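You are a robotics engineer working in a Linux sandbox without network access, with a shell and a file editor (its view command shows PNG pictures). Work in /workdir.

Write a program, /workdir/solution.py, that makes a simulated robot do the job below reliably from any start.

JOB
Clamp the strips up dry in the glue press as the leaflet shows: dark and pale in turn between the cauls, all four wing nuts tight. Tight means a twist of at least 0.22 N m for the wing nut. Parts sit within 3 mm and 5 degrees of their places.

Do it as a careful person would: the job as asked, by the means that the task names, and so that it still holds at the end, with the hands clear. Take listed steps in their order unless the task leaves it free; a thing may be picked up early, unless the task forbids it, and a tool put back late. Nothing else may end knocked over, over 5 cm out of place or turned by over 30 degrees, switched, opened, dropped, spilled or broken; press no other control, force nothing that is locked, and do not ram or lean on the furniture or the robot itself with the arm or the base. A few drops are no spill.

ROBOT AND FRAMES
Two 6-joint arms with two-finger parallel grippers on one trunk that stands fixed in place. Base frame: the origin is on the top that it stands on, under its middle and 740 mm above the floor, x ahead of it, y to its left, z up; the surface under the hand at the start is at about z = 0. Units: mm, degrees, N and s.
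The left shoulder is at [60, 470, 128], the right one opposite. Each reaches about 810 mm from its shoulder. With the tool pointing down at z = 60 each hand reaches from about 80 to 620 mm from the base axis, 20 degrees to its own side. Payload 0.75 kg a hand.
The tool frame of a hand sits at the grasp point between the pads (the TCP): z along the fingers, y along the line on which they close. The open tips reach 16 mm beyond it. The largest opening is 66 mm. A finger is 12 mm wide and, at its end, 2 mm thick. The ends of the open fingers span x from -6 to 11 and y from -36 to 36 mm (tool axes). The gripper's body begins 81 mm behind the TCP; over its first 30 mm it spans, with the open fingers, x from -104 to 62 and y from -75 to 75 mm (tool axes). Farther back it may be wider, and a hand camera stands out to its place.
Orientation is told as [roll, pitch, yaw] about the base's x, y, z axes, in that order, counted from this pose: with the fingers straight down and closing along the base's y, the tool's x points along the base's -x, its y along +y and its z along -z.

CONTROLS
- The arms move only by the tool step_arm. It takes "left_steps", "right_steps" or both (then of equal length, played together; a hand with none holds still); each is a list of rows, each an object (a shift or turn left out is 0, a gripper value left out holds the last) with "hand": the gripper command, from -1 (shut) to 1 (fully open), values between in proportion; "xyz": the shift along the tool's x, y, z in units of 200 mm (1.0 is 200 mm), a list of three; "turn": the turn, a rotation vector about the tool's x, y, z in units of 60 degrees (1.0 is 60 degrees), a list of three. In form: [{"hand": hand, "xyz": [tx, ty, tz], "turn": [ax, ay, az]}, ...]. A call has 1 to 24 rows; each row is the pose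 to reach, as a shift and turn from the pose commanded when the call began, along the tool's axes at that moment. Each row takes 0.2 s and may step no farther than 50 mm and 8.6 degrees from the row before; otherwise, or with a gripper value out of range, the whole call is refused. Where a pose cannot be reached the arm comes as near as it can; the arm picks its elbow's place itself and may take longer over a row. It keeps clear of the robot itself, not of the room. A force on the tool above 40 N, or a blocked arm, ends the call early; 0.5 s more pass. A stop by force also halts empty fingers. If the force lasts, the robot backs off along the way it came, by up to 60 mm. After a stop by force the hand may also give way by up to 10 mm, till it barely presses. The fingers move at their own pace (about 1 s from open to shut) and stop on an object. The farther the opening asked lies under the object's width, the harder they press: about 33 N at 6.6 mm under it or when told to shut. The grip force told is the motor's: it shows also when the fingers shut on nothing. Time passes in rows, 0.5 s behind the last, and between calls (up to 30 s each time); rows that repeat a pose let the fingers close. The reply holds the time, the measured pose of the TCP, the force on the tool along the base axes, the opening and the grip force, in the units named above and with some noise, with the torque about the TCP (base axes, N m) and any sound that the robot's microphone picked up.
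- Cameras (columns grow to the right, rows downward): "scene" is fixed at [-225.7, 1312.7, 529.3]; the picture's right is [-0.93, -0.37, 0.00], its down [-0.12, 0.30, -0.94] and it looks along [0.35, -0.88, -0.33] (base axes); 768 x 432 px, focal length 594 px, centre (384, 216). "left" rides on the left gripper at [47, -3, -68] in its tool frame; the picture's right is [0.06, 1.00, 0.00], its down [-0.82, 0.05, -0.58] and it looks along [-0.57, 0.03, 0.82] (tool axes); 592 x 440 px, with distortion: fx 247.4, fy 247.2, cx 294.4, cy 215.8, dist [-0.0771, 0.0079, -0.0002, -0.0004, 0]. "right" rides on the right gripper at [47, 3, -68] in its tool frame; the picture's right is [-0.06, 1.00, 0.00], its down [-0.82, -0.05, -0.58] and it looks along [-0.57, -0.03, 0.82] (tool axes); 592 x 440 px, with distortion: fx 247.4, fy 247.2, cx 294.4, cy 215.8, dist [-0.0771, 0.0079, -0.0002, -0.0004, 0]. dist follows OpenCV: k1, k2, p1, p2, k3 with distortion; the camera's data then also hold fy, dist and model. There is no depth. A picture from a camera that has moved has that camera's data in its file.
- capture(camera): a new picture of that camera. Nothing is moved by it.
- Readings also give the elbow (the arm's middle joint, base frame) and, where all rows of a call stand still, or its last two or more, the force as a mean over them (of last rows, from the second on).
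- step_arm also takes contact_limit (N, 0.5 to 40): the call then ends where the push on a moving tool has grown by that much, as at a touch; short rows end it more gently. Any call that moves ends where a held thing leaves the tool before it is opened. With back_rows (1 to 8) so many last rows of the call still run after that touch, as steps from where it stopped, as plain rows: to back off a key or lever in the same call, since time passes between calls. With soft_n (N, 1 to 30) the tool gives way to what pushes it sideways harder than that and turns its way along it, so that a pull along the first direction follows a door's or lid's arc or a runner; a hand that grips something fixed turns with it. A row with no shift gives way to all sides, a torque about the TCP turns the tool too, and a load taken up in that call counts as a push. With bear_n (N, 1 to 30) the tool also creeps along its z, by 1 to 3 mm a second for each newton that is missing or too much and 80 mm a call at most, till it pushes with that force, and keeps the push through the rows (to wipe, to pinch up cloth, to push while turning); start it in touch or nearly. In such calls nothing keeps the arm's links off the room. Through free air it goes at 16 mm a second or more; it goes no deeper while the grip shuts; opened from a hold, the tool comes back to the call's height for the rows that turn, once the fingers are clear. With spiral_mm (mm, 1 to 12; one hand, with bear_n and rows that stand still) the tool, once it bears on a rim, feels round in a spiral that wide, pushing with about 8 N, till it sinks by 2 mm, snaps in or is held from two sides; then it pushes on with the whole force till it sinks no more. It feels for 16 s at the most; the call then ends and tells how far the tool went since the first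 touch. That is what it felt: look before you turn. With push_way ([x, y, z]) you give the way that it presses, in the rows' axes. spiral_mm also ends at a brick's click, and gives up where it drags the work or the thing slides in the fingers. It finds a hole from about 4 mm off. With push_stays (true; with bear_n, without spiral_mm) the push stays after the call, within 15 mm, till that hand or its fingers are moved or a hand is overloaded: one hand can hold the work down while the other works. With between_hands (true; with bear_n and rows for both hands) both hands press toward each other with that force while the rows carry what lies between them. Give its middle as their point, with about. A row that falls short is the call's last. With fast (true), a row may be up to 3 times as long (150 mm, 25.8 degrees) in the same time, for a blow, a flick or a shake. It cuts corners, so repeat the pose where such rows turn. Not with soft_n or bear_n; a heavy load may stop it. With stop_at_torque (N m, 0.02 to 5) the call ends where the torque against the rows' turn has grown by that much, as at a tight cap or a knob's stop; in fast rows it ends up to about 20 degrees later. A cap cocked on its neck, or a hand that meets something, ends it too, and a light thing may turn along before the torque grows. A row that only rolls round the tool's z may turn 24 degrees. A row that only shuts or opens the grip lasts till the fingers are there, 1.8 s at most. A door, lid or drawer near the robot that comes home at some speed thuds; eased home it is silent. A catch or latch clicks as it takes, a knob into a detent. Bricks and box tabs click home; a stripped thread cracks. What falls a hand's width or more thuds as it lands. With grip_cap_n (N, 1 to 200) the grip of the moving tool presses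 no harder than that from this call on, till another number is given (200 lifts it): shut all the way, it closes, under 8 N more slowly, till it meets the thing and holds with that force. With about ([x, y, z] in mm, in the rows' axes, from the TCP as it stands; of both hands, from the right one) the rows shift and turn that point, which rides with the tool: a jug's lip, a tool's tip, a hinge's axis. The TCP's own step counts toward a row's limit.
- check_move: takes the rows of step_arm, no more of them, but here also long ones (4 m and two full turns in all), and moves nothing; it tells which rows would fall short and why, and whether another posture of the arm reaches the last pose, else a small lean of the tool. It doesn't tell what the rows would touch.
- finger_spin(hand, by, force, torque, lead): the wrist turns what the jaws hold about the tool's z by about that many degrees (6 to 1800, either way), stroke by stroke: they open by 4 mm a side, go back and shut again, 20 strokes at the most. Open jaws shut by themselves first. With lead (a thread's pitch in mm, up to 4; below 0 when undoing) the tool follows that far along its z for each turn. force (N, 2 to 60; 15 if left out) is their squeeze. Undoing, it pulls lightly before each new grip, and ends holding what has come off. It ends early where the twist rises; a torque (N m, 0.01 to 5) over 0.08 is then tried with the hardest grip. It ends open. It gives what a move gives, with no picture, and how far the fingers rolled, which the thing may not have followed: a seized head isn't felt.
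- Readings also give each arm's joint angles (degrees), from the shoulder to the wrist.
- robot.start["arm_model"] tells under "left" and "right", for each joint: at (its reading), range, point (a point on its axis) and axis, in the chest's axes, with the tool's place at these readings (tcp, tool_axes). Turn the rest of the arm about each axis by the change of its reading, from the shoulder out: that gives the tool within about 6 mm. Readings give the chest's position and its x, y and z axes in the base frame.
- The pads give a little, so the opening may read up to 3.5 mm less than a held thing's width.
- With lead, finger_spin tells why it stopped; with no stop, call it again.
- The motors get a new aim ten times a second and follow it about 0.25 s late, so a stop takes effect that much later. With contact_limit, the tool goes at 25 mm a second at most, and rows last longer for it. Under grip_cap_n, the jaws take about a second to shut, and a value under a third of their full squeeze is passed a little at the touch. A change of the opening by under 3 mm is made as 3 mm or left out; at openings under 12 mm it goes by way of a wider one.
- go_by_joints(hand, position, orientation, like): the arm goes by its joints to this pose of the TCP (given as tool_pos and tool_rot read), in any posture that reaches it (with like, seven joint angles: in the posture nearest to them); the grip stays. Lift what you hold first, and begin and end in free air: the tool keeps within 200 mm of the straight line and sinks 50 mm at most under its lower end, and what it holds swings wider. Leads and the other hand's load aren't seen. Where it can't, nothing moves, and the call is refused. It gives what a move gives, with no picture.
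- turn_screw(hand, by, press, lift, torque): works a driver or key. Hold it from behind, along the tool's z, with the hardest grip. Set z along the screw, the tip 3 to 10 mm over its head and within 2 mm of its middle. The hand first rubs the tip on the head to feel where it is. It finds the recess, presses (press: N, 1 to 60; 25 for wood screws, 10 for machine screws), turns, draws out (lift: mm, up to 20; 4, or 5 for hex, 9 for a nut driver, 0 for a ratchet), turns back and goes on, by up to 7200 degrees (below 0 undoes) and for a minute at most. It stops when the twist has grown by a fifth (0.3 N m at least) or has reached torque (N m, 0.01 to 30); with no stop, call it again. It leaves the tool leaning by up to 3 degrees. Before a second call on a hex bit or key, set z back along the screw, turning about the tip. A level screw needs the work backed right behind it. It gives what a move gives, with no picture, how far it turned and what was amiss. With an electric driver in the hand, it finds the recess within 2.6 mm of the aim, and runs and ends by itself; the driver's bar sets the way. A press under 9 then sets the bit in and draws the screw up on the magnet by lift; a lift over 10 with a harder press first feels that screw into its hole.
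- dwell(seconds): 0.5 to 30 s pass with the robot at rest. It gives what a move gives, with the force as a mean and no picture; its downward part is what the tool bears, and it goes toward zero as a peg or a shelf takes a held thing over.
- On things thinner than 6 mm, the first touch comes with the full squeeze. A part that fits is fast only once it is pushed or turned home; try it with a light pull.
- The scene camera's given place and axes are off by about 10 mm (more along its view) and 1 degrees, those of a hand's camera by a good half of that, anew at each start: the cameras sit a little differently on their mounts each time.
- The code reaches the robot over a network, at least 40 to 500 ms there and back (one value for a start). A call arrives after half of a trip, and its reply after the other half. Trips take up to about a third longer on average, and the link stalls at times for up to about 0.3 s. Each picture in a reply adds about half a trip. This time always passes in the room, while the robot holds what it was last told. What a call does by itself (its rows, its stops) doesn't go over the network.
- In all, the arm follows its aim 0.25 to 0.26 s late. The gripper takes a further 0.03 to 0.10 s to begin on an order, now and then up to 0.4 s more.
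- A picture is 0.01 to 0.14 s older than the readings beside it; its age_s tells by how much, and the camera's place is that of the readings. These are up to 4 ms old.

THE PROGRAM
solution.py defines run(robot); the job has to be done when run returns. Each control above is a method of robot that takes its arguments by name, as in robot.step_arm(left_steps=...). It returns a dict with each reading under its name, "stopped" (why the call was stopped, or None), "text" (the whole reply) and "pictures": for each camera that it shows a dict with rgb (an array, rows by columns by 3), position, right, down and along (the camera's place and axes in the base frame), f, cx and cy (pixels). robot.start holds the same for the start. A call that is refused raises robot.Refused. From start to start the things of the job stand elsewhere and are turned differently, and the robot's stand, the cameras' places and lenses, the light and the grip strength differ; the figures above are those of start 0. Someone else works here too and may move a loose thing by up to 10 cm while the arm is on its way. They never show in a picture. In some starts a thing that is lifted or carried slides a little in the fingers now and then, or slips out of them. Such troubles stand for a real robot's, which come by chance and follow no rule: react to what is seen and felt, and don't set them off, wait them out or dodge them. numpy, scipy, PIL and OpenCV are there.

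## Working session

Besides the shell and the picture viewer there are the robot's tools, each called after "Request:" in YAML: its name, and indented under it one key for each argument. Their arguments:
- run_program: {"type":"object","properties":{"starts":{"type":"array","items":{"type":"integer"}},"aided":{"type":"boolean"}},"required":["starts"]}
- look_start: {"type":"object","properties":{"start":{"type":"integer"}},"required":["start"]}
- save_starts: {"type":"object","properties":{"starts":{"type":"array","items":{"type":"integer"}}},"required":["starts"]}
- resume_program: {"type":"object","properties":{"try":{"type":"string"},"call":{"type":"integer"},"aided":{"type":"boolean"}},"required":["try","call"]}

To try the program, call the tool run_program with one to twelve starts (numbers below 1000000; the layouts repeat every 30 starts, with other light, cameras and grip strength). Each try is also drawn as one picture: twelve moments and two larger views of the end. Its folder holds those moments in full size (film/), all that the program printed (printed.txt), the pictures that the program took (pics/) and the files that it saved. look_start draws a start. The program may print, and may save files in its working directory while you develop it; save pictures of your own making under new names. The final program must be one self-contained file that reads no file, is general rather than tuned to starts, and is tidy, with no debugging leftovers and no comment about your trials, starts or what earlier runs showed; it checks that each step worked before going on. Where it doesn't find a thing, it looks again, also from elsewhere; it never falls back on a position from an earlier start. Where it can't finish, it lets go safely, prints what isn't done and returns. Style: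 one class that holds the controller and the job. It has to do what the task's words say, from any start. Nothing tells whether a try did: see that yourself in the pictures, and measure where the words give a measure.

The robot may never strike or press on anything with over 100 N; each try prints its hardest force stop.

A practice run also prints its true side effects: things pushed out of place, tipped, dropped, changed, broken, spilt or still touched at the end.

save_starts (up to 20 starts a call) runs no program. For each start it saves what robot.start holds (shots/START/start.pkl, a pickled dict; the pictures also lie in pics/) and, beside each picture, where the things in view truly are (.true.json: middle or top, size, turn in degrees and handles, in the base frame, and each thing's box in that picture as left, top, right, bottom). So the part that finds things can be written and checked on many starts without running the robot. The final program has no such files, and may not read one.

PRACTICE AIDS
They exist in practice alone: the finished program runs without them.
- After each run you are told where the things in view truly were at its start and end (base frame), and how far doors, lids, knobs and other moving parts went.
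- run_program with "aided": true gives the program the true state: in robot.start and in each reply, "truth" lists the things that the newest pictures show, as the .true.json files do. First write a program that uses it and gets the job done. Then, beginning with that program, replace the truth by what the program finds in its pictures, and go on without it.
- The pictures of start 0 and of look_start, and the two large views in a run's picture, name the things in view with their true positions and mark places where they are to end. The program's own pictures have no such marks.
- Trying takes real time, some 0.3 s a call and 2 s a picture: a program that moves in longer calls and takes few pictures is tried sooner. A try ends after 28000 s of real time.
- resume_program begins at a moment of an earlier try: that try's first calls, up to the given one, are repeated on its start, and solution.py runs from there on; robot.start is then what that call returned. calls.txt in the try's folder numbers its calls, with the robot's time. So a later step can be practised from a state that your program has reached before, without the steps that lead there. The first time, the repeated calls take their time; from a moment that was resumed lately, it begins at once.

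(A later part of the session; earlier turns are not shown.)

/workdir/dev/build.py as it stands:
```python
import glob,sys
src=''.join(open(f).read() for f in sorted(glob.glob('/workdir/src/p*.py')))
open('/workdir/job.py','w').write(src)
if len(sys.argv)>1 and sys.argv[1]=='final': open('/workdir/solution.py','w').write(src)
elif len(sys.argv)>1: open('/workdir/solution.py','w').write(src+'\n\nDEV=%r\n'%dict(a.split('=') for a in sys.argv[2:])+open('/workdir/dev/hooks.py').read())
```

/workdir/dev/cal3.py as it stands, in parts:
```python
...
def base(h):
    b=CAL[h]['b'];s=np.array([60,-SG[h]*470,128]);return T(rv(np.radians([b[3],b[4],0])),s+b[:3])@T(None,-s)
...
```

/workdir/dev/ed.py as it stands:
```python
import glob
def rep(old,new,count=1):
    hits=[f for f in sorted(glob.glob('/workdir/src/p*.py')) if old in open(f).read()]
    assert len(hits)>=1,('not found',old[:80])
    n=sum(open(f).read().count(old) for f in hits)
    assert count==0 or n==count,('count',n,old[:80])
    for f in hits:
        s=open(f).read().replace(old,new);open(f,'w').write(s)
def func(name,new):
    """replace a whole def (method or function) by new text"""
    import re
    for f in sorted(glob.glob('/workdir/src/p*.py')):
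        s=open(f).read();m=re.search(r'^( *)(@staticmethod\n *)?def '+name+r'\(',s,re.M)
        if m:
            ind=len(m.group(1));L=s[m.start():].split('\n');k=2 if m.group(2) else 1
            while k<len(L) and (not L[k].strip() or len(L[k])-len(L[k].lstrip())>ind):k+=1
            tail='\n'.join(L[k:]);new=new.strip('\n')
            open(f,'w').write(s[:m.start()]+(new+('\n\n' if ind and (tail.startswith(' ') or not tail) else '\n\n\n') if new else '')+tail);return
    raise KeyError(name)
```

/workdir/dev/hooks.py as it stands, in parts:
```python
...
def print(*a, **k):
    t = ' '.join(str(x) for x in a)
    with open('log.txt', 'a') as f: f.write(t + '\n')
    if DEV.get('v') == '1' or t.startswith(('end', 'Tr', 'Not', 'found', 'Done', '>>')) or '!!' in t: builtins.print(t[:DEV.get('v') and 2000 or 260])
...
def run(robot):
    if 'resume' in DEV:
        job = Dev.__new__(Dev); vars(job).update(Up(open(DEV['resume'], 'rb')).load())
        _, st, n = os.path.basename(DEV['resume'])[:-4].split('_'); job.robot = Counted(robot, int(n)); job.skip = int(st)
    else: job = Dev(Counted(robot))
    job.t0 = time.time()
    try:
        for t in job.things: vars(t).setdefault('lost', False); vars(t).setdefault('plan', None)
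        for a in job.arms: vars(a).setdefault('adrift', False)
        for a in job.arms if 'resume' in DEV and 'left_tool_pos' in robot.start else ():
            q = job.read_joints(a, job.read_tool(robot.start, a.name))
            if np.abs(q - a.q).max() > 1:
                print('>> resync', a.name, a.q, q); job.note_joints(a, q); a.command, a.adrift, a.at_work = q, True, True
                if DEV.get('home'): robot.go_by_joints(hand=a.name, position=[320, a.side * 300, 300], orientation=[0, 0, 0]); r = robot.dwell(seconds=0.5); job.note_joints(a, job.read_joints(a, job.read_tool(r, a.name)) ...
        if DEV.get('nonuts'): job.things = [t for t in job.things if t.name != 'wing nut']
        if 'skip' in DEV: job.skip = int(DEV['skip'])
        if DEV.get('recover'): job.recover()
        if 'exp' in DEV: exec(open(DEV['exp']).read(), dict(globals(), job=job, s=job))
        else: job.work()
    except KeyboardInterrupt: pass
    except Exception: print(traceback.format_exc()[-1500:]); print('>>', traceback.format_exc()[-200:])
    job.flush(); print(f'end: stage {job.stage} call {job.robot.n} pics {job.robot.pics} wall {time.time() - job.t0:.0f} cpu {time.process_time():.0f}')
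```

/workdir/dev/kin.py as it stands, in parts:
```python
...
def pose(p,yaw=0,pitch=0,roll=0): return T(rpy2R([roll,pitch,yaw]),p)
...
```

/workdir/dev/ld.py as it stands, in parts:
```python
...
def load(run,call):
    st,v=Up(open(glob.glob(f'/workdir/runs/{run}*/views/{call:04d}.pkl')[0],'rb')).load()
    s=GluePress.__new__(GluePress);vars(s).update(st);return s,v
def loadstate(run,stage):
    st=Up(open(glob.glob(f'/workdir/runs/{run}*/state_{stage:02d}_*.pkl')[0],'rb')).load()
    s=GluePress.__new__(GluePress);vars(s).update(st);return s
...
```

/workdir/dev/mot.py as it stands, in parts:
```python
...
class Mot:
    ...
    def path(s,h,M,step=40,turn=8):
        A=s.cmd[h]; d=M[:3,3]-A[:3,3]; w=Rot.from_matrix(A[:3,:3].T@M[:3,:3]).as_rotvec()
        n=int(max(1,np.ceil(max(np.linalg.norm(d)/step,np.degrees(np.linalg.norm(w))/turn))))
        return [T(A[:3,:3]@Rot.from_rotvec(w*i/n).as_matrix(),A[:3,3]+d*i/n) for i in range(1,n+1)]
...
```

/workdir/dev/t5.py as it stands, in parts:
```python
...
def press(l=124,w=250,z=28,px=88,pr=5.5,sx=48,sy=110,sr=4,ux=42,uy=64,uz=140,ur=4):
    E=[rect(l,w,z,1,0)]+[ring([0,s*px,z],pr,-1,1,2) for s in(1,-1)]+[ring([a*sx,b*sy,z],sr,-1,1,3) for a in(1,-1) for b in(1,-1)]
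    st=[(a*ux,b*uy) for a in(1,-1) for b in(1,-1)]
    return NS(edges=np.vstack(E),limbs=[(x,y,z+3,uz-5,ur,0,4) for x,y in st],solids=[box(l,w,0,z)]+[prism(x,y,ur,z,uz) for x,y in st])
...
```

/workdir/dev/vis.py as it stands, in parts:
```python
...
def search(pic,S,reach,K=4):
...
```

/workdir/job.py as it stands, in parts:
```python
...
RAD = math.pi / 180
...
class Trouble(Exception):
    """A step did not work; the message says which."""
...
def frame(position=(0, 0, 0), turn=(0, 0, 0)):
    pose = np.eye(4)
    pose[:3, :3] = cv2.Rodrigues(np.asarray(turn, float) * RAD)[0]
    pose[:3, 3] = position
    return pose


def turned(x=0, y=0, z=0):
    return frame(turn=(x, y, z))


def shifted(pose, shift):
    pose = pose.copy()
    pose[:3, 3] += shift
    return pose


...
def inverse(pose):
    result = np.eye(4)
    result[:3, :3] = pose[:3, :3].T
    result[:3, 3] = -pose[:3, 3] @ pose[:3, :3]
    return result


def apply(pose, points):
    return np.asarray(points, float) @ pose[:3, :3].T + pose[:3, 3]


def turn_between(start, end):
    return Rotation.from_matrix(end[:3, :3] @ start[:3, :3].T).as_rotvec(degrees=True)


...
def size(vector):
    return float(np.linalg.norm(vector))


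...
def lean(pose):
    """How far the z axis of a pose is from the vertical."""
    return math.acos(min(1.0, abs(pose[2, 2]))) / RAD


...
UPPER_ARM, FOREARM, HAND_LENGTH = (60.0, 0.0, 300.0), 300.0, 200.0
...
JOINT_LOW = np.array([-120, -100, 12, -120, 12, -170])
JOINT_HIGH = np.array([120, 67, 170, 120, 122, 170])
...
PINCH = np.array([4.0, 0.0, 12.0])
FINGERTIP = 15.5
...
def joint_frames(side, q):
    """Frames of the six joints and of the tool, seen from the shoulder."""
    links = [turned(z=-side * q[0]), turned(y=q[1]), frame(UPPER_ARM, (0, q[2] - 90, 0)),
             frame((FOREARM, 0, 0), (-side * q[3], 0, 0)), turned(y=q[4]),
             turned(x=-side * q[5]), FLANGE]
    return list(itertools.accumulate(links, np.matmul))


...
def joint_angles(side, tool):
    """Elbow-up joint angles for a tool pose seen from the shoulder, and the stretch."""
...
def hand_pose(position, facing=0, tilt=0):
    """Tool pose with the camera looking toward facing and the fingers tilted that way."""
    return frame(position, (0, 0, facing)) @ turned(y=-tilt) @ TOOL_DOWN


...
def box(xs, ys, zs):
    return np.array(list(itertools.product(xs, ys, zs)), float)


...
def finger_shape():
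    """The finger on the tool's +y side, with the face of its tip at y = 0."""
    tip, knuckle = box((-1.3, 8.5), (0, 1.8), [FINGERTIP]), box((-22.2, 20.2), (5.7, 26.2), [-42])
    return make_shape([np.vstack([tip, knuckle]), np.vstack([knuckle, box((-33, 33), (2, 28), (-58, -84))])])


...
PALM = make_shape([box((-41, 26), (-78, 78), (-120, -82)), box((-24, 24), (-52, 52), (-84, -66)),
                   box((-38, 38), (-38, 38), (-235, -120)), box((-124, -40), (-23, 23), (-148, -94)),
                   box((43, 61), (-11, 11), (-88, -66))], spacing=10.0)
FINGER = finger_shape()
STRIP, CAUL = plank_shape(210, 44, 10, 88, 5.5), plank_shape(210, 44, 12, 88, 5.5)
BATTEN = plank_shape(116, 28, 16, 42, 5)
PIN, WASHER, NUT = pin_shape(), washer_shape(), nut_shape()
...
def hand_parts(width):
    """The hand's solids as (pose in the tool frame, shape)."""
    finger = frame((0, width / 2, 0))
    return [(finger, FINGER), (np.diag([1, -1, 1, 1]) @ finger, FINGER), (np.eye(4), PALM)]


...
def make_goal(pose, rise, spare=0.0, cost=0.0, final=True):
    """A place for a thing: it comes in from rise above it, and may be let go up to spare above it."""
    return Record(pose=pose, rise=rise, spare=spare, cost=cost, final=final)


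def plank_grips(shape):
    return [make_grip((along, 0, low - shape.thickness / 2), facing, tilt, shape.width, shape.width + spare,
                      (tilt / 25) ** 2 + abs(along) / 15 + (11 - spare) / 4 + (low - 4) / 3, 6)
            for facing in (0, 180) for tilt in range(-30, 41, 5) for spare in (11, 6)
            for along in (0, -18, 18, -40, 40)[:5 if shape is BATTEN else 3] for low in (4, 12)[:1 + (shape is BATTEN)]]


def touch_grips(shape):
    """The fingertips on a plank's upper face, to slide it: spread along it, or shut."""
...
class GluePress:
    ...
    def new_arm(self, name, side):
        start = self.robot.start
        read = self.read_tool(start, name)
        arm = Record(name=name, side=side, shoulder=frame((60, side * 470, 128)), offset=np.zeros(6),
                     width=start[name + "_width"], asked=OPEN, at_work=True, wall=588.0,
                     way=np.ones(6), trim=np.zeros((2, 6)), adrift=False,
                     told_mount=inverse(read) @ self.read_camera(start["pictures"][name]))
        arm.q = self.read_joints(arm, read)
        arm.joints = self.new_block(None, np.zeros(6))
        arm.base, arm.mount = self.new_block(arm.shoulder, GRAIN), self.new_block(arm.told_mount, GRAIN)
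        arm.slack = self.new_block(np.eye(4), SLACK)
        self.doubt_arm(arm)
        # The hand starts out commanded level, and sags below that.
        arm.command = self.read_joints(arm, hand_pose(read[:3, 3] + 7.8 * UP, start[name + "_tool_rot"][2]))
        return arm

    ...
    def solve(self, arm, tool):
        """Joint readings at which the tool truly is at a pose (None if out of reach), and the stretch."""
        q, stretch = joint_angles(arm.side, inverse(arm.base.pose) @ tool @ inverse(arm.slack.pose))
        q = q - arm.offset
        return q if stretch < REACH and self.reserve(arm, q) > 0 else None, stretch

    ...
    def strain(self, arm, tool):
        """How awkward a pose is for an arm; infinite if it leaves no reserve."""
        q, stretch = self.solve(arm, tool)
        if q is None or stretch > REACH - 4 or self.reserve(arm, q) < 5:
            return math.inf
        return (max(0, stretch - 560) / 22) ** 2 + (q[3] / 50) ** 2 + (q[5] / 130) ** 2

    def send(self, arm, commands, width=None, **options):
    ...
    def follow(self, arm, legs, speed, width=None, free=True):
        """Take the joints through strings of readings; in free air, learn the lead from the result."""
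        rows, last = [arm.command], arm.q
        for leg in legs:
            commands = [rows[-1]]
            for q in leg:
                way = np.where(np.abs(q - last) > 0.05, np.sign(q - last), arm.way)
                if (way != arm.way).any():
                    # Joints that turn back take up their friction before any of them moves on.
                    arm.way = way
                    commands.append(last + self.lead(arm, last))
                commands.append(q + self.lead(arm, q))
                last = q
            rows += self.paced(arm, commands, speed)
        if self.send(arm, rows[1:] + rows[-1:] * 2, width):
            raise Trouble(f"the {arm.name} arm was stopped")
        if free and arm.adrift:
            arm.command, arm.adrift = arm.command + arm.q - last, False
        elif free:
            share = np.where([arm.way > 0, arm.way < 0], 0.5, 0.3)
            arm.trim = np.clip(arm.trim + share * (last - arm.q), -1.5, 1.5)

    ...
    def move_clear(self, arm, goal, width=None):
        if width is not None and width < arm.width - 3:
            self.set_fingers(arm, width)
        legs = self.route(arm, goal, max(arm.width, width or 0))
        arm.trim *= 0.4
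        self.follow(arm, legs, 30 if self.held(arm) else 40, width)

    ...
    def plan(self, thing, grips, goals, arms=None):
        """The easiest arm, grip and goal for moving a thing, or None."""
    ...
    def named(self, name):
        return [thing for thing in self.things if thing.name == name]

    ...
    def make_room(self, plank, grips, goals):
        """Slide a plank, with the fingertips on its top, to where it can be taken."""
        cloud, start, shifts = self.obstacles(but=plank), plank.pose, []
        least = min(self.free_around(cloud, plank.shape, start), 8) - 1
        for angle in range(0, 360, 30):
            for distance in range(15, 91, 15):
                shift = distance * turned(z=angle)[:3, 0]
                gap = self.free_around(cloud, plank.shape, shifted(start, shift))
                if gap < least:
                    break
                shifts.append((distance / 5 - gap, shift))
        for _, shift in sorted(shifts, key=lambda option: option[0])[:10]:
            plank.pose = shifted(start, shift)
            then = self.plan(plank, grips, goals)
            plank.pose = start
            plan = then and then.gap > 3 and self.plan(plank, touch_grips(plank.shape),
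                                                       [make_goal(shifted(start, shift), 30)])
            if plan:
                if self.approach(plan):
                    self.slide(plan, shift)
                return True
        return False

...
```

```bash
cd /workdir/runs; grep -v "identify" 041_start8/log.txt | sed -n '/stage 7/,$p' | cut -c1-260 | head -24; sed -n '238,241p' 041_start8/calls.txt | cut -c1-900; grep "^23[5-9]" 041_start8/moves.txt; head -c 1500 041_start8/printed.txt; ls 041_start8
```

```text
== stage 7 persist ['stack', 'dark strip', 60.0] call 234 wall 304 cpu 67
   [234] plan dark strip: left cost 1.4 gap 4.8 fall 4 open 55 | at [167. 343.  17.] lean 0 q6 67 str 184 -> at [244.  -9.  77.] lean 0 q6 -20 str 533 (0.3s)
   [238] see dark strip: ok 0.85 n224 twist [ 1.24  0.43 -0.12  0.14 -0.49 -0.05]
   [239] !! None | ["left hand out of reach, approached as far as the arm can: row 2 (row 2: the arm would meet the robot's body; s"]
Trying again, as the left arm was stopped.
   [239] recover
   [241] plan dark strip: left cost 1.0 gap 4.8 fall 4 open 55 | at [168. 343.  17.] lean 1 q6 68 str 184 -> at [244.  -9.  77.] lean 0 q6 -20 str 533 (0.3s)
   [244] see dark strip: ok 0.83 n222 twist [-0.14 -0.09  0.05  0.06 -0.13  0.01]
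   [245] !! None | ["left hand out of reach, approached as far as the arm can: row 2 (row 2: the arm would meet the robot's body; s"]
Trying again, as the left arm was stopped.
   [245] recover
   [247] plan dark strip: left cost 1.1 gap 4.8 fall 4 open 55 | at [168. 343.  17.] lean 1 q6 68 str 184 -> at [244.  -9.  77.] lean 0 q6 -20 str 533 (0.3s)
   [250] see dark strip: ok 0.84 n223 twist [-0.17  0.16 -0.15  0.02 -0.01 -0.03]
   [251] !! None | ["left hand out of reach, approached as far as the arm can: row 2 (row 2: the arm would meet the robot's body; s"]
Trying again, as the left arm was stopped.
   [251] recover
   [253] plan dark strip: left cost 1.0 gap 4.8 fall 4 open 55 | at [167. 343.  17.] lean 1 q6 68 str 184 -> at [244.  -9.  77.] lean 0 q6 -20 str 533 (0.3s)
   [256] see dark strip: ok 0.83 n224 twist [ 0.07 -0.25 -0.01  0.08 -0.04 -0.01]
   [257] !! None | ["left hand out of reach, approached as far as the arm can: row 2 (row 2: the arm would meet the robot's body; s"]
Trying again, as the left arm was stopped.
   [257] recover
   [259] plan dark strip: left cost 1.0 gap 4.8 fall 4 open 55 | at [167. 343.  17.] lean 1 q6 69 str 184 -> at [244.  -9.  77.] lean 0 q6 -20 str 533 (0.3s)
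   [262] see dark strip: ok 0.83 n222 twist [-0.12 -0.03  0.18  0.03  0.06  0.  ]
   [263] !! None | ["left hand out of reach, approached as far as the arm can: row 2 (row 2: the arm would meet the robot's body; s"]
238 446.4 s capture
239 447.6 s step_arm
240 448.6 s step_arm
241 450.8 s step_arm
235.000 -1.000 40.000 1.000 63.269 30.352 50.447 8.678 99.915 63.276 -0.303 -17.095 97.977 6.545 99.960 -0.556 -1.167 -16.397 97.122 7.066 100.435 -1.501 -0.538 -17.756 97.572 6.711 100.032 -0.857 -1.000 -1.000 1.000 1.000 1.000 -1.000 2.527 -2.217 1.224
237.000 1.000 40.000 1.000 3.299 -19.665 100.538 -4.548 99.452 3.765 52.603 -28.761 150.627 -3.872 58.097 67.428 52.578 -28.356 150.618 -3.930 57.587 67.313 52.791 -29.161 150.331 -4.055 58.012 67.724 1.000 -1.000 1.000 -1.000 -1.000 1.000 1.037 -0.908 -1.109
   [239] !! None | ["left hand out of reach, approached as far as the arm can: row 2 (row 2: the arm would meet the robot's body; s"]
Trying again, as the left arm was stopped.
   [245] !! None | ["left hand out of reach, approached as far as the arm can: row 2 (row 2: the arm would meet the robot's body; s"]
Trying again, as the left arm was stopped.
   [251] !! None | ["left hand out of reach, approached as far as the arm can: row 2 (row 2: the arm would meet the robot's body; s"]
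Trying again, as the left arm was stopped.
   [257] !! None | ["left hand out of reach, approached as far as the arm can: row 2 (row 2: the arm would meet the robot's body; s"]
Trying again, as the left arm was stopped.
   [263] !! None | ["left hand out of reach, approached as far as the arm can: row 2 (row 2: the arm would meet the robot's body; s"]
Trying again, as the left arm was stopped.
   [269] !! None | ["left hand out of reach, approached as far as the arm can: row 2 (row 2: the arm would meet the robot's body; s"]
Not done, as the left arm was stopped: stack of cauls and strips, cross battens, washers, wing nuts, tightening.
end: stage 7 call 273 pics 79 wall 328 cpu 72
calls.txt
film
film.png
log.txt
moves.txt
ov
pics
printed.txt
solution.py
state_01_67.pkl
state_02_99.pkl
state_03_128.pkl
state_04_153.pkl
state_05_205.pkl
state_06_234.pkl
state_06_239.pkl
state_06_245.pkl
state_06_251.pkl
state_06_257.pkl
state_06_263.pkl
views
```

```bash
cd /workdir/runs; grep -v "identify\|settle" 041_start6/log.txt | grep -B12 -A12 "no clear way" | cut -c1-240
```

```text
   [1006] see washer: ok 0.64 n36 twist [ 0.05  0.14  0.1  -0.    0.07 -0.  ]
   [1006] see wing nut: ok 0.68*/0.69 n166 twist [-0.09  0.15 -0.03 -0.09  0.32 -0.24]
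   [1009] nut [-42.17 -63.68 129.84] head -3 lean 0.9 q6 -22 right
   [1010] grip 43.9 force 25.0
   [1011] stroke went 179 w 43.4 drag 0.15 [0.27]
   [1015] see rack: NO 0.31 n106 twist [ 0.11  0.    0.38 -0.02 -0.05 -0.  ]
   [1015] see washer: ok 0.74 n37 twist [-0.11  0.17  0.2  -0.07 -0.07  0.  ]
   [1015] see wing nut: ok 0.68*/0.68 n161 twist [-0.01 -0.01  0.03 -0.04  0.22 -0.44]
   [1015] nut [ 41.51 -63.47 129.53] head 20 lean 1.3 q6 -55 right
   [1016] grip 43.9 force 24.5
   [1017] !! stopped in row 13 (right hand): the held thing left the tool; the commanded pose is now the measured one | []
   [1017] stroke went 97 w 26.0 drag 0.16 [inf]
Trying again, as the arm has no clear way.
   [1018] recover
   [1023] see washer: ok 0.51 n33 twist [-0.19 -0.29 -0.12  0.04 -0.05  0.02]
   [1023] see wing nut: ok 0.68*/0.70 n149 twist [ 0.04  0.07 -0.06  0.07 -0.12  0.02]
   [1026] nut [-41.71  64.48 129.58] head 59 lean 0.3 q6 33 left
   [1027] grip 42.4 force 24.8
   [1028] -- stopped in row 6 (left hand): the torque grew by the amount asked; the commanded pose is now the measured one | []
   [1028] stroke went 33 w 42.1 drag 0.15 [inf]
   [1031] see rack: NO 0.38 n176 twist [-0.32 -0.14 -1.17 -0.13  0.17 -0.  ]
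   [1031] see washer: ok 0.84 n34 twist [ 0.03  0.39 -0.47 -0.14  0.01 -0.01]
   [1031] see wing nut: ok 0.68*/0.68 n158 twist [-0.01 -0.23 -0.08 -0.95 -0.2  10.48]
   [1033] nut [ 42.39  63.52 130.51] head 37 lean 1.5 q6 3 left
   [1034] grip 43.9 force 24.6
```

```bash
cd /workdir/dev; cat > x_self.py <<'EOF'
import re
out=[]
arm=job.arms[0]
job.move_clear(arm, hand_pose((300,300,200)))
start=inverse(arm.shoulder @ joint_frames(arm.side, arm.command)[-1])
for z in (15,90):
  for tilt in (-30,0,30):
    for rel in range(-150,151,30):
        az=-45
        rows=[];Q=[]
        rs=[340,340]+list(np.linspace(290,80,22))
        for k,r in enumerate(rs):
            P=hand_pose((60+r*math.cos(az*RAD),470+r*math.sin(az*RAD),z+(100 if k==0 else 0)),az+rel,tilt)
            step=start@P
            rows.append({"xyz": (step[:3, 3] / 200).tolist(), "turn": (turn_between(np.eye(4), step) / 60).tolist()})
            Q.append(joint_angles(1,inverse(arm.shoulder)@P)[0])
        r=job.robot.r.check_move(left_steps=rows)
        out.append((z,tilt,rel,rs,Q,r['text']))
pickle.dump(out,open('self.pkl','wb'))
print('>>',out[16][-1][:250])
EOF
python3 build.py dev exp=/workdir/dev/x_self.py
```

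```text
(no output)
```

Request:
run_program:
  starts: [8]

```text
start 8: the program ran to its end; ended at 7 s after 67 calls; force stops 0; side effects: none; picture: runs/042_start8/film.png
truly, at the start (base frame, mm): green caul middle [258.0, 168.0, 6.0], turned -7.0 degrees; dark strip middle [238.0, 252.0, 5.0], turned 0.0 degrees; pale strip middle [252.0, -266.0, 5.0], turned -3.0 degrees; dark strip middle [158.0, 345.0, 5.0], turned 15.0 degrees; pale strip middle [288.0, -334.0, 5.0], turned 0.0 degrees; dark strip middle [367.0, 506.0, 5.0], turned 157.0 degrees; pale strip middle [325.0, -451.0, 5.0], turned 31.0 degrees; green caul middle [210.0, -180.0, 6.0], turned 7.0 degrees; cross batten middle [454.0, 312.0, 8.0], turned -57.0 degrees; cross batten middle [357.0, -2.0, 8.0], turned -98.0 degrees; guide pin middle [448.0, 140.0, 54.0], turned -90.0 degrees; guide pin middle [448.0, -140.0, 54.0], turned -90.0 degrees; wide washer middle [420.0, 93.0, 28.0], turned -90.0 degrees; wide washer middle [420.0, 31.0, 28.0], turned -90.0 degrees; wide washer middle [420.0, -31.0, 28.0], turned -90.0 degrees; wide washer middle [420.0, -93.0, 28.0], turned -90.0 degrees
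truly, at the end (base frame, mm): green caul middle [258.0, 168.0, 6.0], turned -7.0 degrees; dark strip middle [238.0, 252.0, 5.0], turned 0.0 degrees; pale strip middle [252.0, -266.0, 5.0], turned -3.0 degrees; dark strip middle [158.0, 345.0, 5.0], turned 15.0 degrees; pale strip middle [288.0, -334.0, 5.0], turned 0.0 degrees; dark strip middle [367.0, 506.0, 5.0], turned 157.0 degrees; pale strip middle [325.0, -451.0, 5.0], turned 31.0 degrees; green caul middle [210.0, -180.0, 6.0], turned 7.0 degrees; cross batten middle [454.0, 312.0, 8.0], turned -57.0 degrees; cross batten middle [357.0, -2.0, 8.0], turned -98.0 degrees; guide pin middle [448.0, 140.0, 54.0], turned -90.0 degrees; guide pin middle [448.0, -140.0, 54.0], turned -90.0 degrees; wide washer middle [420.0, 93.0, 28.0], turned -90.0 degrees; wide washer middle [420.0, 31.0, 28.0], turned -90.0 degrees; wide washer middle [420.0, -31.0, 28.0], turned -90.0 degrees; wide washer middle [420.0, -93.0, 28.0], turned -90.0 degrees
>> left hand would fall short: row 19, 20, 21, 22, 23, 24 (row 19: the arm would meet the robot's body; short by 9.0 mm and 0.0 degrees; no clear posture reaches the last pose from here)
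end: stage 0 call 1 pics 0 wall 11 cpu 1
```

```bash
cd /workdir/dev; cat > /tmp/a.py <<'EOF'
import pickle,re,sys,numpy as np
sys.path.insert(0,'/workdir')
from job import *
np.set_printoptions(precision=0,suppress=True,linewidth=200)
out=pickle.load(open('/workdir/runs/042_start8/self.pkl','rb'))
for z,tilt,rel,rs,Q,t in out:
    m=re.search(r'fall short: row ([\d, ]+) \((.*?)(;|\))',t)
    if not m: print(z,tilt,rel,'ok'); continue
    rows=[int(x) for x in m.group(1).split(',')]
    k=rows[0]-1
    sh=re.search(r'short by ([\d.]+) mm',t)
    print(z,tilt,rel,rows[0],len(rows),'r %.0f'%rs[k],'short',sh and sh.group(1),Q[k],m.group(2)[7:40])
EOF
python3 /tmp/a.py
```

```text
15 -30 -150 1 24 r 340 short 27.0 [  56.  -12.  131.  -30.   41. -120.] joint 6 at its end (1 is at the s
15 -30 -120 12 13 r 200 short 9.0 [ 75. -11. 156. -45.  45. -54.]  the arm would meet the robot's b
15 -30 -90 15 10 r 170 short 11.0 [ 75.  -7. 152. -31.  56. -37.]  the arm would meet the robot's b
15 -30 -60 17 8 r 150 short 8.0 [ 68.  -3. 148. -20.  62. -23.]  the arm would meet the robot's b
15 -30 -30 20 5 r 120 short 10.0 [ 59.  -4. 149.  -9.  65. -10.]  the arm would meet the robot's b
15 -30 0 21 4 r 110 short 8.0 [ 45.  -5. 149.   0.  66.   0.]  the arm would meet the robot's b
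15 -30 30 19 6 r 130 short 10.0 [ 32.  -3. 147.   9.  65.  11.]  the arm would meet the robot's b
15 -30 60 16 9 r 160 short 7.0 [ 23.  -2. 146.  20.  62.  24.]  the arm would meet the robot's b
15 -30 90 14 11 r 180 short 10.0 [ 16.  -5. 150.  32.  56.  38.]  the arm would meet the robot's b
15 -30 120 12 13 r 200 short 12.0 [ 15. -11. 156.  45.  45.  54.]  the arm would meet the robot's b
15 -30 150 8 17 r 240 short 4.0 [ 27. -13. 158.  59.  26.  80.] the arm would meet the robot's bo
15 0 -150 1 24 r 340 short 24.0 [  45.    0.  112.    0.   68. -150.] joint 6 at its end (1 is at the s
15 0 -120 15 10 r 170 short 13.0 [  45.  -18.  155.    0.   44. -120.]  the arm would meet the robot's b
15 0 -90 15 10 r 170 short 8.0 [ 45. -18. 155.   0.  44. -90.]  the arm would meet the robot's b
15 0 -60 15 10 r 170 short 11.0 [ 45. -18. 155.   0.  44. -60.]  the arm would meet the robot's b
15 0 -30 17 8 r 150 short 6.0 [ 45. -23. 158.   0.  45. -30.]  the arm would meet the robot's b
15 0 0 19 6 r 130 short 9.0 [ 45. -28. 161.  -0.  47.   0.]  the arm would meet the robot's b
15 0 30 16 9 r 160 short 5.0 [ 45. -21. 156.  -0.  44.  30.]  the arm would meet the robot's b
15 0 60 15 10 r 170 short 12.0 [ 45. -18. 155.  -0.  44.  60.]  the arm would meet the robot's b
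15 0 90 15 10 r 170 short 9.0 [ 45. -18. 155.  -0.  44.  90.]  the arm would meet the robot's b
15 0 120 15 10 r 170 short 11.0 [ 45. -18. 155.  -0.  44. 120.]  the arm would meet the robot's b
15 0 150 17 8 r 150 short 5.0 [ 45. -23. 158.  -0.  45. 150.]  the arm would meet the robot's b
15 30 -150 1 24 r 340 short 20.0 [  38.   18.   93.   11.   97. -158.] joint 6 at its end (1 is at the s
15 30 -120 16 9 r 160 short 6.0 [  23.   -2.  146.   20.   62. -156.]  the arm would meet the robot's b
15 30 -90 14 11 r 180 short 10.0 [  16.   -5.  150.   32.   56. -142.]  the arm would meet the robot's b
15 30 -60 12 13 r 200 short 12.0 [  15.  -11.  156.   45.   45. -126.]  the arm would meet the robot's b
15 30 -30 13 12 r 190 short 11.0 [  19.  -24.  167.   54.   31. -101.]  the arm would meet the robot's b
15 30 0 11 14 r 210 short 4.0 [ 45. -25. 167.   0.   8.  -0.]  the arm would meet the robot's b
15 30 30 13 12 r 190 short 11.0 [ 71. -24. 167. -54.  31. 101.]  the arm would meet the robot's b
15 30 60 12 13 r 200 short 7.0 [ 75. -11. 156. -45.  45. 126.]  the arm would meet the robot's b
15 30 90 14 11 r 180 short 4.0 [ 74.  -5. 150. -32.  56. 142.]  the arm would meet the robot's b
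15 30 120 17 8 r 150 short 8.0 [ 68.  -3. 148. -20.  62. 157.]  the arm would meet the robot's b
15 30 150 20 5 r 120 short 9.0 [ 59.  -4. 149.  -9.  65. 170.]  the arm would meet the robot's b
90 -30 -150 1 24 r 340 short 17.0 [  56.  -18.  121.  -24.   56. -129.] joint 6 at its end (1 is at the s
90 -30 -120 17 8 r 150 short 6.0 [ 86. -37. 155. -31.  71. -66.]  the arm would meet the robot's b
90 -30 -90 17 8 r 150 short 8.0 [ 79. -25. 148. -25.  76. -46.]  the arm would meet the robot's b
90 -30 -60 17 8 r 150 short 6.0 [ 68. -17. 141. -18.  81. -30.]  the arm would meet the robot's b
90 -30 -30 18 7 r 140 short 4.0 [ 57. -14. 139.  -9.  84. -14.]  the arm would meet the robot's b
90 -30 0 20 5 r 120 short 10.0 [ 45. -16. 141.   0.  86.   0.]  the arm would meet the robot's b
90 -30 30 18 7 r 140 short 9.0 [ 33. -14. 139.   9.  84.  14.]  the arm would meet the robot's b
90 -30 60 17 8 r 150 short 7.0 [ 22. -17. 141.  18.  81.  30.]  the arm would meet the robot's b
90 -30 90 17 8 r 150 short 7.0 [ 11. -25. 148.  25.  76.  46.]  the arm would meet the robot's b
90 -30 120 18 7 r 140 short 11.0 [  1. -39. 156.  30.  74.  65.]  the arm would meet the robot's b
90 -30 150 18 7 r 140 short 6.0 [  2. -56. 162.  31.  68.  97.]  the arm would meet the robot's b
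90 0 -150 1 24 r 340 short 15.0 [  45.   -3.  101.    0.   82. -150.] joint 6 at its end (1 is at the s
90 0 -120 17 8 r 150 short 5.0 [  45.  -36.  149.    0.   67. -120.]  the arm would meet the robot's b
90 0 -90 17 8 r 150 short 8.0 [ 45. -36. 149.   0.  67. -90.]  the arm would meet the robot's b
90 0 -60 17 8 r 150 short 4.0 [ 45. -36. 149.   0.  67. -60.]  the arm would meet the robot's b
90 0 -30 19 6 r 130 short 8.0 [ 45. -41. 151.   0.  70. -30.]  the arm would meet the robot's b
90 0 0 20 5 r 120 short 4.0 [ 45. -44. 152.  -0.  71.   0.]  the arm would meet the robot's b
90 0 30 18 7 r 140 short 4.0 [ 45. -38. 150.  -0.  68.  30.]  the arm would meet the robot's b
90 0 60 17 8 r 150 short 6.0 [ 45. -36. 149.  -0.  67.  60.]  the arm would meet the robot's b
90 0 90 17 8 r 150 short 7.0 [ 45. -36. 149.  -0.  67.  90.]  the arm would meet the robot's b
90 0 120 18 7 r 140 short 10.0 [ 45. -38. 150.  -0.  68. 120.]  the arm would meet the robot's b
90 0 150 20 5 r 120 short 12.0 [ 45. -44. 152.  -0.  71. 150.]  the arm would meet the robot's b
90 30 -150 1 24 r 340 short 14.0 [  38.   14.   83.   12.  110. -155.] joint 6 at its end (1 is at the s
90 30 -120 17 8 r 150 short 5.0 [  22.  -17.  141.   18.   81. -150.]  the arm would meet the robot's b
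90 30 -90 17 8 r 150 short 10.0 [  11.  -25.  148.   25.   76. -134.]  the arm would meet the robot's b
90 30 -60 17 8 r 150 short 6.0 [   4.  -37.  155.   31.   71. -114.]  the arm would meet the robot's b
90 30 -30 19 6 r 130 short 6.0 [ -4. -59. 163.  31.  73. -88.]  the arm would meet the robot's b
90 30 0 20 5 r 120 short 6.0 [ 45. -77. 165.  -0.  62.   0.]  the arm would meet the robot's b
90 30 30 18 7 r 140 short 4.0 [ 88. -56. 162. -31.  68.  83.]  the arm would meet the robot's b
90 30 60 17 8 r 150 short 9.0 [ 86. -37. 155. -31.  71. 114.]  the arm would meet the robot's b
90 30 90 17 8 r 150 short 7.0 [ 79. -25. 148. -25.  76. 134.]  the arm would meet the robot's b
90 30 120 18 7 r 140 short 12.0 [ 70. -19. 143. -17.  81. 151.]  the arm would meet the robot's b
90 30 150 19 6 r 130 short 6.0 [ 58. -16. 140.  -8.  85. 166.]  the arm would meet the robot's b
```

```bash
cd /workdir/dev; cat > /tmp/a.py <<'EOF'
import pickle,re,sys,numpy as np
sys.path.insert(0,'/workdir')
from job import *
np.set_printoptions(precision=0,suppress=True,linewidth=200)
out=pickle.load(open('/workdir/runs/042_start8/self.pkl','rb'))
for z,tilt,rel,rs,Q,t in out:
    m=re.search(r'fall short: row ([\d, ]+) \((.*?)(;|\))',t)
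    rows=[int(x) for x in m.group(1).split(',')]
    k=rows[0]-1
    if k==0 or rel<0: continue
    r=rs[k]+float(re.search(r'short by ([\d.]+) mm',t).group(1))
    P=hand_pose((r,0,z),rel,tilt)
    res=[]
    for c in (apply(P,PALM.cloud),np.vstack([apply(P@p,s.cloud) for p,s in hand_parts(66)[:2]])):
        d=np.hypot(c[:,0],c[:,1]);i=d.argmin();res+=['rad %.0f z %.0f'%(d[i],c[i,2]),apply(inverse(P),c[i])]
    c=apply(P,PALM.cloud);c=c[c[:,2]<150];d=np.hypot(c[:,0],c[:,1]).min() if len(c) else 0
    print(z,tilt,rel,'r %.0f'%r,*res,'low %.0f'%d, Q[k][1:3])
EOF
python3 /tmp/a.py
```

```text
15 -30 0 r 118 rad 98 z 103 [ 61.   0. -66.] rad 108 z 6 [ 8. 33. 16.] low 98 [ -5. 149.]
15 -30 30 r 140 rad 117 z 103 [ 61.  11. -66.] rad 112 z 6 [ 8. 35. 16.] low 117 [ -3. 147.]
15 -30 60 r 167 rad 122 z 99 [ 26.  78. -82.] rad 118 z 82 [ 33.  61. -58.] low 122 [ -2. 146.]
15 -30 90 r 190 rad 114 z 99 [ 26.  78. -82.] rad 129 z 82 [ 33.  61. -58.] low 114 [ -5. 150.]
15 -30 120 r 212 rad 106 z 98 [ -41.   78. -120.] rad 128 z 71 [-33.  61. -84.] low 106 [-11. 156.]
15 -30 150 r 244 rad 103 z 81 [-124.   23. -148.] rad 153 z 71 [-33.  61. -84.] low 103 [-13. 158.]
15 0 0 r 139 rad 78 z 103 [ 61.   0. -88.] rad 112 z 99 [ 33.  35. -84.] low 78 [-28. 161.]
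15 0 30 r 165 rad 109 z 103 [ 61.  11. -88.] rad 112 z 99 [ 33.  61. -84.] low 109 [-21. 156.]
15 0 60 r 182 rad 103 z 135 [  26.   78. -120.] rad 113 z 99 [ 33.  61. -84.] low 103 [-18. 155.]
15 0 90 r 179 rad 101 z 126 [   1.   78. -110.] rad 118 z 73 [  0.  61. -58.] low 101 [-18. 155.]
15 0 120 r 181 rad 93 z 124 [ -41.   78. -109.] rad 112 z 73 [-33.  61. -58.] low 93 [-18. 155.]
15 0 150 r 155 rad 55 z 163 [-124.   23. -148.] rad 103 z 99 [-33.  61. -84.] low 55 [-23. 158.]
15 30 0 r 214 rad 64 z 200 [  38.    3. -235.] rad 148 z 71 [ 33.  35. -84.] low 92 [-25. 167.]
15 30 30 r 201 rad 67 z 200 [  38.   38. -235.] rad 111 z 71 [ 33.  61. -84.] low 86 [-24. 167.]
15 30 60 r 207 rad 103 z 106 [  26.   78. -120.] rad 123 z 71 [ 33.  61. -84.] low 103 [-11. 156.]
15 30 90 r 184 rad 106 z 107 [-41.  78. -82.] rad 123 z 82 [-33.  61. -58.] low 106 [ -5. 150.]
15 30 120 r 158 rad 103 z 107 [-41.  78. -82.] rad 110 z 82 [-33.  61. -58.] low 103 [ -3. 148.]
15 30 150 r 129 rad 66 z 158 [-124.   23.  -94.] rad 107 z 2 [-1. 35. 15.] low 84 [ -4. 149.]
90 -30 0 r 130 rad 110 z 178 [ 61.   0. -66.] rad 120 z 81 [ 9. 33. 15.] low 160 [-16. 141.]
90 -30 30 r 149 rad 126 z 178 [ 61.  11. -66.] rad 121 z 81 [ 8. 35. 16.] low 162 [-14. 139.]
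90 -30 60 r 157 rad 113 z 174 [ 26.  78. -82.] rad 109 z 157 [ 33.  61. -58.] low 140 [-17. 141.]
90 -30 90 r 157 rad 81 z 174 [ 26.  78. -82.] rad 96 z 157 [ 33.  61. -58.] low 103 [-25. 148.]
90 -30 120 r 151 rad 53 z 174 [ -24.   78. -110.] rad 70 z 146 [-33.  61. -84.] low 53 [-39. 156.]
90 -30 150 r 146 rad 31 z 173 [ -41.   69. -120.] rad 57 z 146 [-33.  61. -84.] low 47 [-56. 162.]
90 0 0 r 124 rad 63 z 178 [ 61.   0. -88.] rad 97 z 174 [ 33.  35. -84.] low 0 [-44. 152.]
90 0 30 r 144 rad 88 z 172 [ 61.  11. -83.] rad 92 z 174 [ 33.  61. -84.] low 0 [-38. 150.]
90 0 60 r 156 rad 77 z 210 [  26.   78. -120.] rad 87 z 174 [ 33.  61. -84.] low 0 [-36. 149.]
90 0 90 r 157 rad 79 z 200 [   1.   78. -110.] rad 96 z 148 [  0.  61. -58.] low 0 [-36. 149.]
90 0 120 r 150 rad 62 z 199 [ -41.   78. -109.] rad 81 z 148 [-33.  61. -58.] low 0 [-38. 150.]
90 0 150 r 132 rad 43 z 238 [-116.   23. -148.] rad 81 z 174 [-33.  61. -84.] low 0 [-44. 152.]
90 30 0 r 126 rad 0 z 232 [  38.    0. -186.] rad 66 z 146 [ 33.  35. -84.] low 29 [-77. 165.]
90 30 30 r 144 rad 34 z 251 [  27.   38. -202.] rad 55 z 146 [ 33.  61. -84.] low 61 [-56. 162.]
90 30 60 r 159 rad 60 z 175 [  26.   78. -113.] rad 77 z 146 [ 33.  61. -84.] low 62 [-37. 155.]
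90 30 90 r 157 rad 79 z 182 [-41.  78. -82.] rad 96 z 157 [-33.  61. -58.] low 101 [-25. 148.]
90 30 120 r 152 rad 98 z 182 [-41.  78. -82.] rad 104 z 157 [-33.  61. -58.] low 135 [-19. 143.]
90 30 150 r 136 rad 73 z 233 [-124.   23.  -94.] rad 114 z 77 [-1. 35. 16.] low 152 [-16. 140.]
```

```bash
cd /workdir/dev; cat > /tmp/e.py <<'EOF'
import sys; sys.path.insert(0,'/workdir/dev')
from ed import *
func('reserve','''
    @staticmethod
    def reserve(arm, q):
        """How far joint readings are from their limits, the elbow from the side wall, or the hand from its own arm."""
        swing, shoulder = (q + arm.offset)[:2] * RAD
        elbow = arm.side * arm.base.pose[1, 3] - UPPER_ARM[2] * math.sin(shoulder) * math.sin(swing) + 50
        reserve = min((q - JOINT_LOW).min(), (JOINT_HIGH - q).min(), (arm.wall - elbow) / 2)
        if q[2] > 125:
            x, y, z = apply(joint_frames(arm.side, q)[-1], HAND_CORNERS).T
            reserve = min(reserve, (np.hypot(x, y) - np.interp(z, (55, 75), (122, 80))).min())
        return reserve
''')
rep('''        return (max(0, stretch - 560) / 22) ** 2 + (q[3] / 50) ** 2 + (q[5] / 130) ** 2
''','''        shy = sum(8 * math.exp(-(size(q - stop) / 12) ** 2) for stop in arm.stops)
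        return (max(0, stretch - 560) / 22) ** 2 + (q[3] / 50) ** 2 + (q[5] / 130) ** 2 + shy
''')
rep('''        """How awkward a pose is for an arm; infinite if it leaves no reserve."""''','''        """How awkward a pose is for an arm, more so near where it was once stopped; infinite without reserve."""''')
rep('''            raise Trouble(f"the {arm.name} arm was stopped")
''','''            arm.stops.append(arm.q)
            raise Trouble(f"the {arm.name} arm was stopped")
''')
rep('''trim=np.zeros((2, 6)), adrift=False,
''','''trim=np.zeros((2, 6)), adrift=False, stops=[],
''')
rep('''FINGER = finger_shape()
''','''FINGER = finger_shape()
HAND_CORNERS = np.vstack([PALM.corners, box((-1.3, 8.5), (-35, 35), [FINGERTIP])])
''')
rep('''            for along in (0, -18, 18, -40, 40)[:5 if shape is BATTEN else 3] for low in (4, 12)[:1 + (shape is BATTEN)]]''',
'''            for along in (0, -18, 18, -40, 40) for low in (4, 12)[:1 + (shape is BATTEN)]]''')
rep('''sorted(shifts, key=lambda option: option[0])[:10]:''','''sorted(shifts, key=lambda option: option[0]):''')
EOF
python3 /tmp/e.py; sed -i "s/for a in job.arms: vars(a).setdefault('adrift', False)/for a in job.arms: vars(a).setdefault('adrift', False); vars(a).setdefault('stops', [])/" hooks.py; python3 build.py dev views=0; cat ld.py; cat > /tmp/a.py <<'EOF'
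import json,glob,numpy as np
for s in range(20):
    f=glob.glob(f'/workdir/shots/{s}/pics/*scene*.true.json')+glob.glob(f'/workdir/shots/{s}/pics/*left*.true.json')+glob.glob(f'/workdir/shots/{s}/pics/*right*.true.json')
    best=[]
    for g in f:
        d=json.load(open(g))
        for t in (d if isinstance(d,list) else d.get('things',d)):
            if any(w in t['name'] for w in ('strip','caul','batten')):
                m=t.get('middle'); best.append((round(min(np.hypot(m[0]-60,m[1]-y) for y in (470,-470))),t['name']))
    print(s,sorted(set(best))[:2])
EOF
python3 /tmp/a.py
```

```text
import sys,os,glob
src=''.join(open(f).read() for f in sorted(glob.glob('/workdir/src/p*.py')))
DEV={}
exec(src); exec(open('/workdir/dev/hooks.py').read())
def load(run,call):
    st,v=Up(open(glob.glob(f'/workdir/runs/{run}*/views/{call:04d}.pkl')[0],'rb')).load()
    s=GluePress.__new__(GluePress);vars(s).update(st);return s,v
def loadstate(run,stage):
    st=Up(open(glob.glob(f'/workdir/runs/{run}*/state_{stage:02d}_*.pkl')[0],'rb')).load()
    s=GluePress.__new__(GluePress);vars(s).update(st);return s
print=__import__('builtins').print
def draw(s,v,thing,pose,k=4,pad=25,box=None):
    m=s.marks(v,thing,pose,np.zeros(3));off,st=s.probe(m,3);sh=st*np.exp(-.5*(off/.7)**2);f=sh.sum(1);q=f/(f+.15)*st.max(1)
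    x0,y0=np.maximum(m.pixels.min(0)-pad,0).astype(int);x1,y1=(m.pixels.max(0)+pad).astype(int)
    if box: x0,y0,x1,y1=box
    im=cv2.resize(np.ascontiguousarray(v.rgb[y0:y1,x0:x1,::-1]),None,fx=k,fy=k,interpolation=cv2.INTER_CUBIC)
    for u,a in zip((m.pixels-(x0,y0)+.5)*k-.5,q): cv2.circle(im,(int(u[0]*16),int(u[1]*16)),24,(0,int(255*min(1,2*a)),int(255*min(1,2-2*a))),-1,cv2.LINE_AA,4)
    return im
def show(ims,cols=99):
    h=max(i.shape[0] for i in ims);w=max(i.shape[1] for i in ims);cols=min(cols,len(ims))
    I=[np.pad(i,((0,h-i.shape[0]),(0,w-i.shape[1]),(0,0))) for i in ims]
    while len(I)%cols:I.append(0*I[0])
    cv2.imwrite('/workdir/v/m.png',np.vstack([np.hstack(I[i:i+cols]) for i in range(0,len(I),cols)]))Traceback (most recent call last):
  File "/tmp/a.py", line 9, in <module>
    m=t.get('middle'); best.append((round(min(np.hypot(m[0]-60,m[1]-y) for y in (470,-470))),t['name']))
                                          ~~~^^^^^^^^^^^^^^^^^^^^^^^^^^^^^^^^^^^^^^^^^^^^^^
  File "/tmp/a.py", line 9, in <genexpr>
    m=t.get('middle'); best.append((round(min(np.hypot(m[0]-60,m[1]-y) for y in (470,-470))),t['name']))
                                                       ~^^^
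TypeError: 'NoneType' object is not subscriptable
```

```bash
cd /workdir/dev; head -c 700 /workdir/shots/8/pics/*scene*.true.json; cat > /tmp/b.py <<'EOF'
import sys; sys.path.insert(0,'/workdir/dev')
from ld import *
s=loadstate('041_start8',6)
for a in s.arms: a.stops=[]
seat = frame((0, 0, 65), (0, 0, 90))
goals=[make_goal(s.press.pose@seat@sp,70,32) for sp in (turned(),turned(z=180))]
for t in s.named('dark strip'):
    if t.placed: continue
    t0=time.time();p=s.plan(t,plank_grips(STRIP),goals)
    print(t.pose[:3,3], p and (p.cost,p.gap,p.fall,apply(p.grip,PINCH),lean(t.pose@p.grip),s.solve(p.arm,t.pose@p.grip),s.reserve(p.arm,s.solve(p.arm,t.pose@p.grip)[0])),time.time()-t0)
    p=s.plan(t,touch_grips(STRIP),[make_goal(shifted(t.pose,(30,-10,0)),30)]);print(p and (p.cost,p.gap,p.opening,apply(p.grip,PINCH),lean(t.pose@p.grip)))
EOF
python3 /tmp/b.py
```

```text
{"time_s": 0.0, "things": [{"name": "green caul", "centre": [258.0, 168.0, 6.0], "size": [210.0, 44.0, 12.0], "yaw": -7.0, "tilt": 0, "foot_top_z": [0.0, 12.0], "box": [339, 234, 420, 266]}, {"name": "dark strip", "centre": [238.0, 252.0, 5.0], "size": [210.0, 44.0, 10.0], "yaw": 0.0, "tilt": 0, "foot_top_z": [0.0, 10.0], "box": [323, 256, 410, 290]}, {"name": "pale strip", "centre": [252.0, -266.0, 5.0], "size": [210.0, 44.0, 10.0], "yaw": -3.0, "tilt": 0, "foot_top_z": [0.0, 10.0], "box": [423, 177, 512, 197]}, {"name": "dark strip", "centre": [158.0, 345.0, 5.0], "size": [210.0, 44.0, 10.0], "yaw": 15.0, "tilt": 0, "foot_top_z": [0.0, 10.0], "box": [335, 297, 411, 323]}, {"name": "pale st[374.72 501.3    5.02] (np.float64(0.8540034626149245), np.float64(4.797427981845196), np.int64(4), array([-0.  ,  0.  ,  0.09]), 0.02761818645980333, (array([ -4.5 ,   6.39, 126.25,  -4.54,  47.42, -27.7 ]), 324.87963511978734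), np.float64(35.41804916990649)) 0.33920812606811523
(np.float64(0.4769728599404576), np.float64(10.01480791398749), 40, array([0. , 0. , 8.5]), 0.02761818645980333)
[163.6  341.87   5.01] None 0.6503353118896484
(np.float64(0.7534733013188327), np.float64(8.138423476523702), 40, array([-0. ,  0. ,  8.5]), 20.146240651079836)
```

```bash
cd /workdir/dev; sed -i "s/t.get('middle')/t['centre']/" /tmp/a.py; python3 /tmp/a.py | tr '\n' ';'; python3 build.py dev resume=/workdir/runs/041_start8/state_06_234.pkl last=7 v=1
```

```text
0 [(234, 'pale strip'), (265, 'pale strip')];1 [(281, 'dark strip'), (290, 'pale strip')];2 [(277, 'pale strip'), (310, 'pale strip')];3 [(247, 'dark strip'), (248, 'dark strip')];4 [(184, 'pale strip'), (212, 'dark strip')];5 [(271, 'dark strip'), (273, 'pale strip')];6 [(254, 'pale strip'), (294, 'dark strip')];7 [(224, 'pale strip'), (227, 'pale strip')];8 [(159, 'dark strip'), (265, 'pale strip')];9 [(237, 'pale strip'), (270, 'pale strip')];10 [(256, 'dark strip'), (258, 'dark strip')];11 [(218, 'dark strip'), (231, 'pale strip')];12 [(244, 'green caul'), (271, 'dark strip')];13 [(229, 'pale strip'), (237, 'dark strip')];14 [(262, 'dark strip'), (263, 'pale strip')];15 [(265, 'pale strip'), (294, 'dark strip')];16 [(249, 'pale strip'), (279, 'dark strip')];17 [(220, 'pale strip'), (225, 'pale strip')];18 [(237, 'pale strip'), (265, 'dark strip')];19 [(202, 'dark strip'), (244, 'pale strip')];
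```

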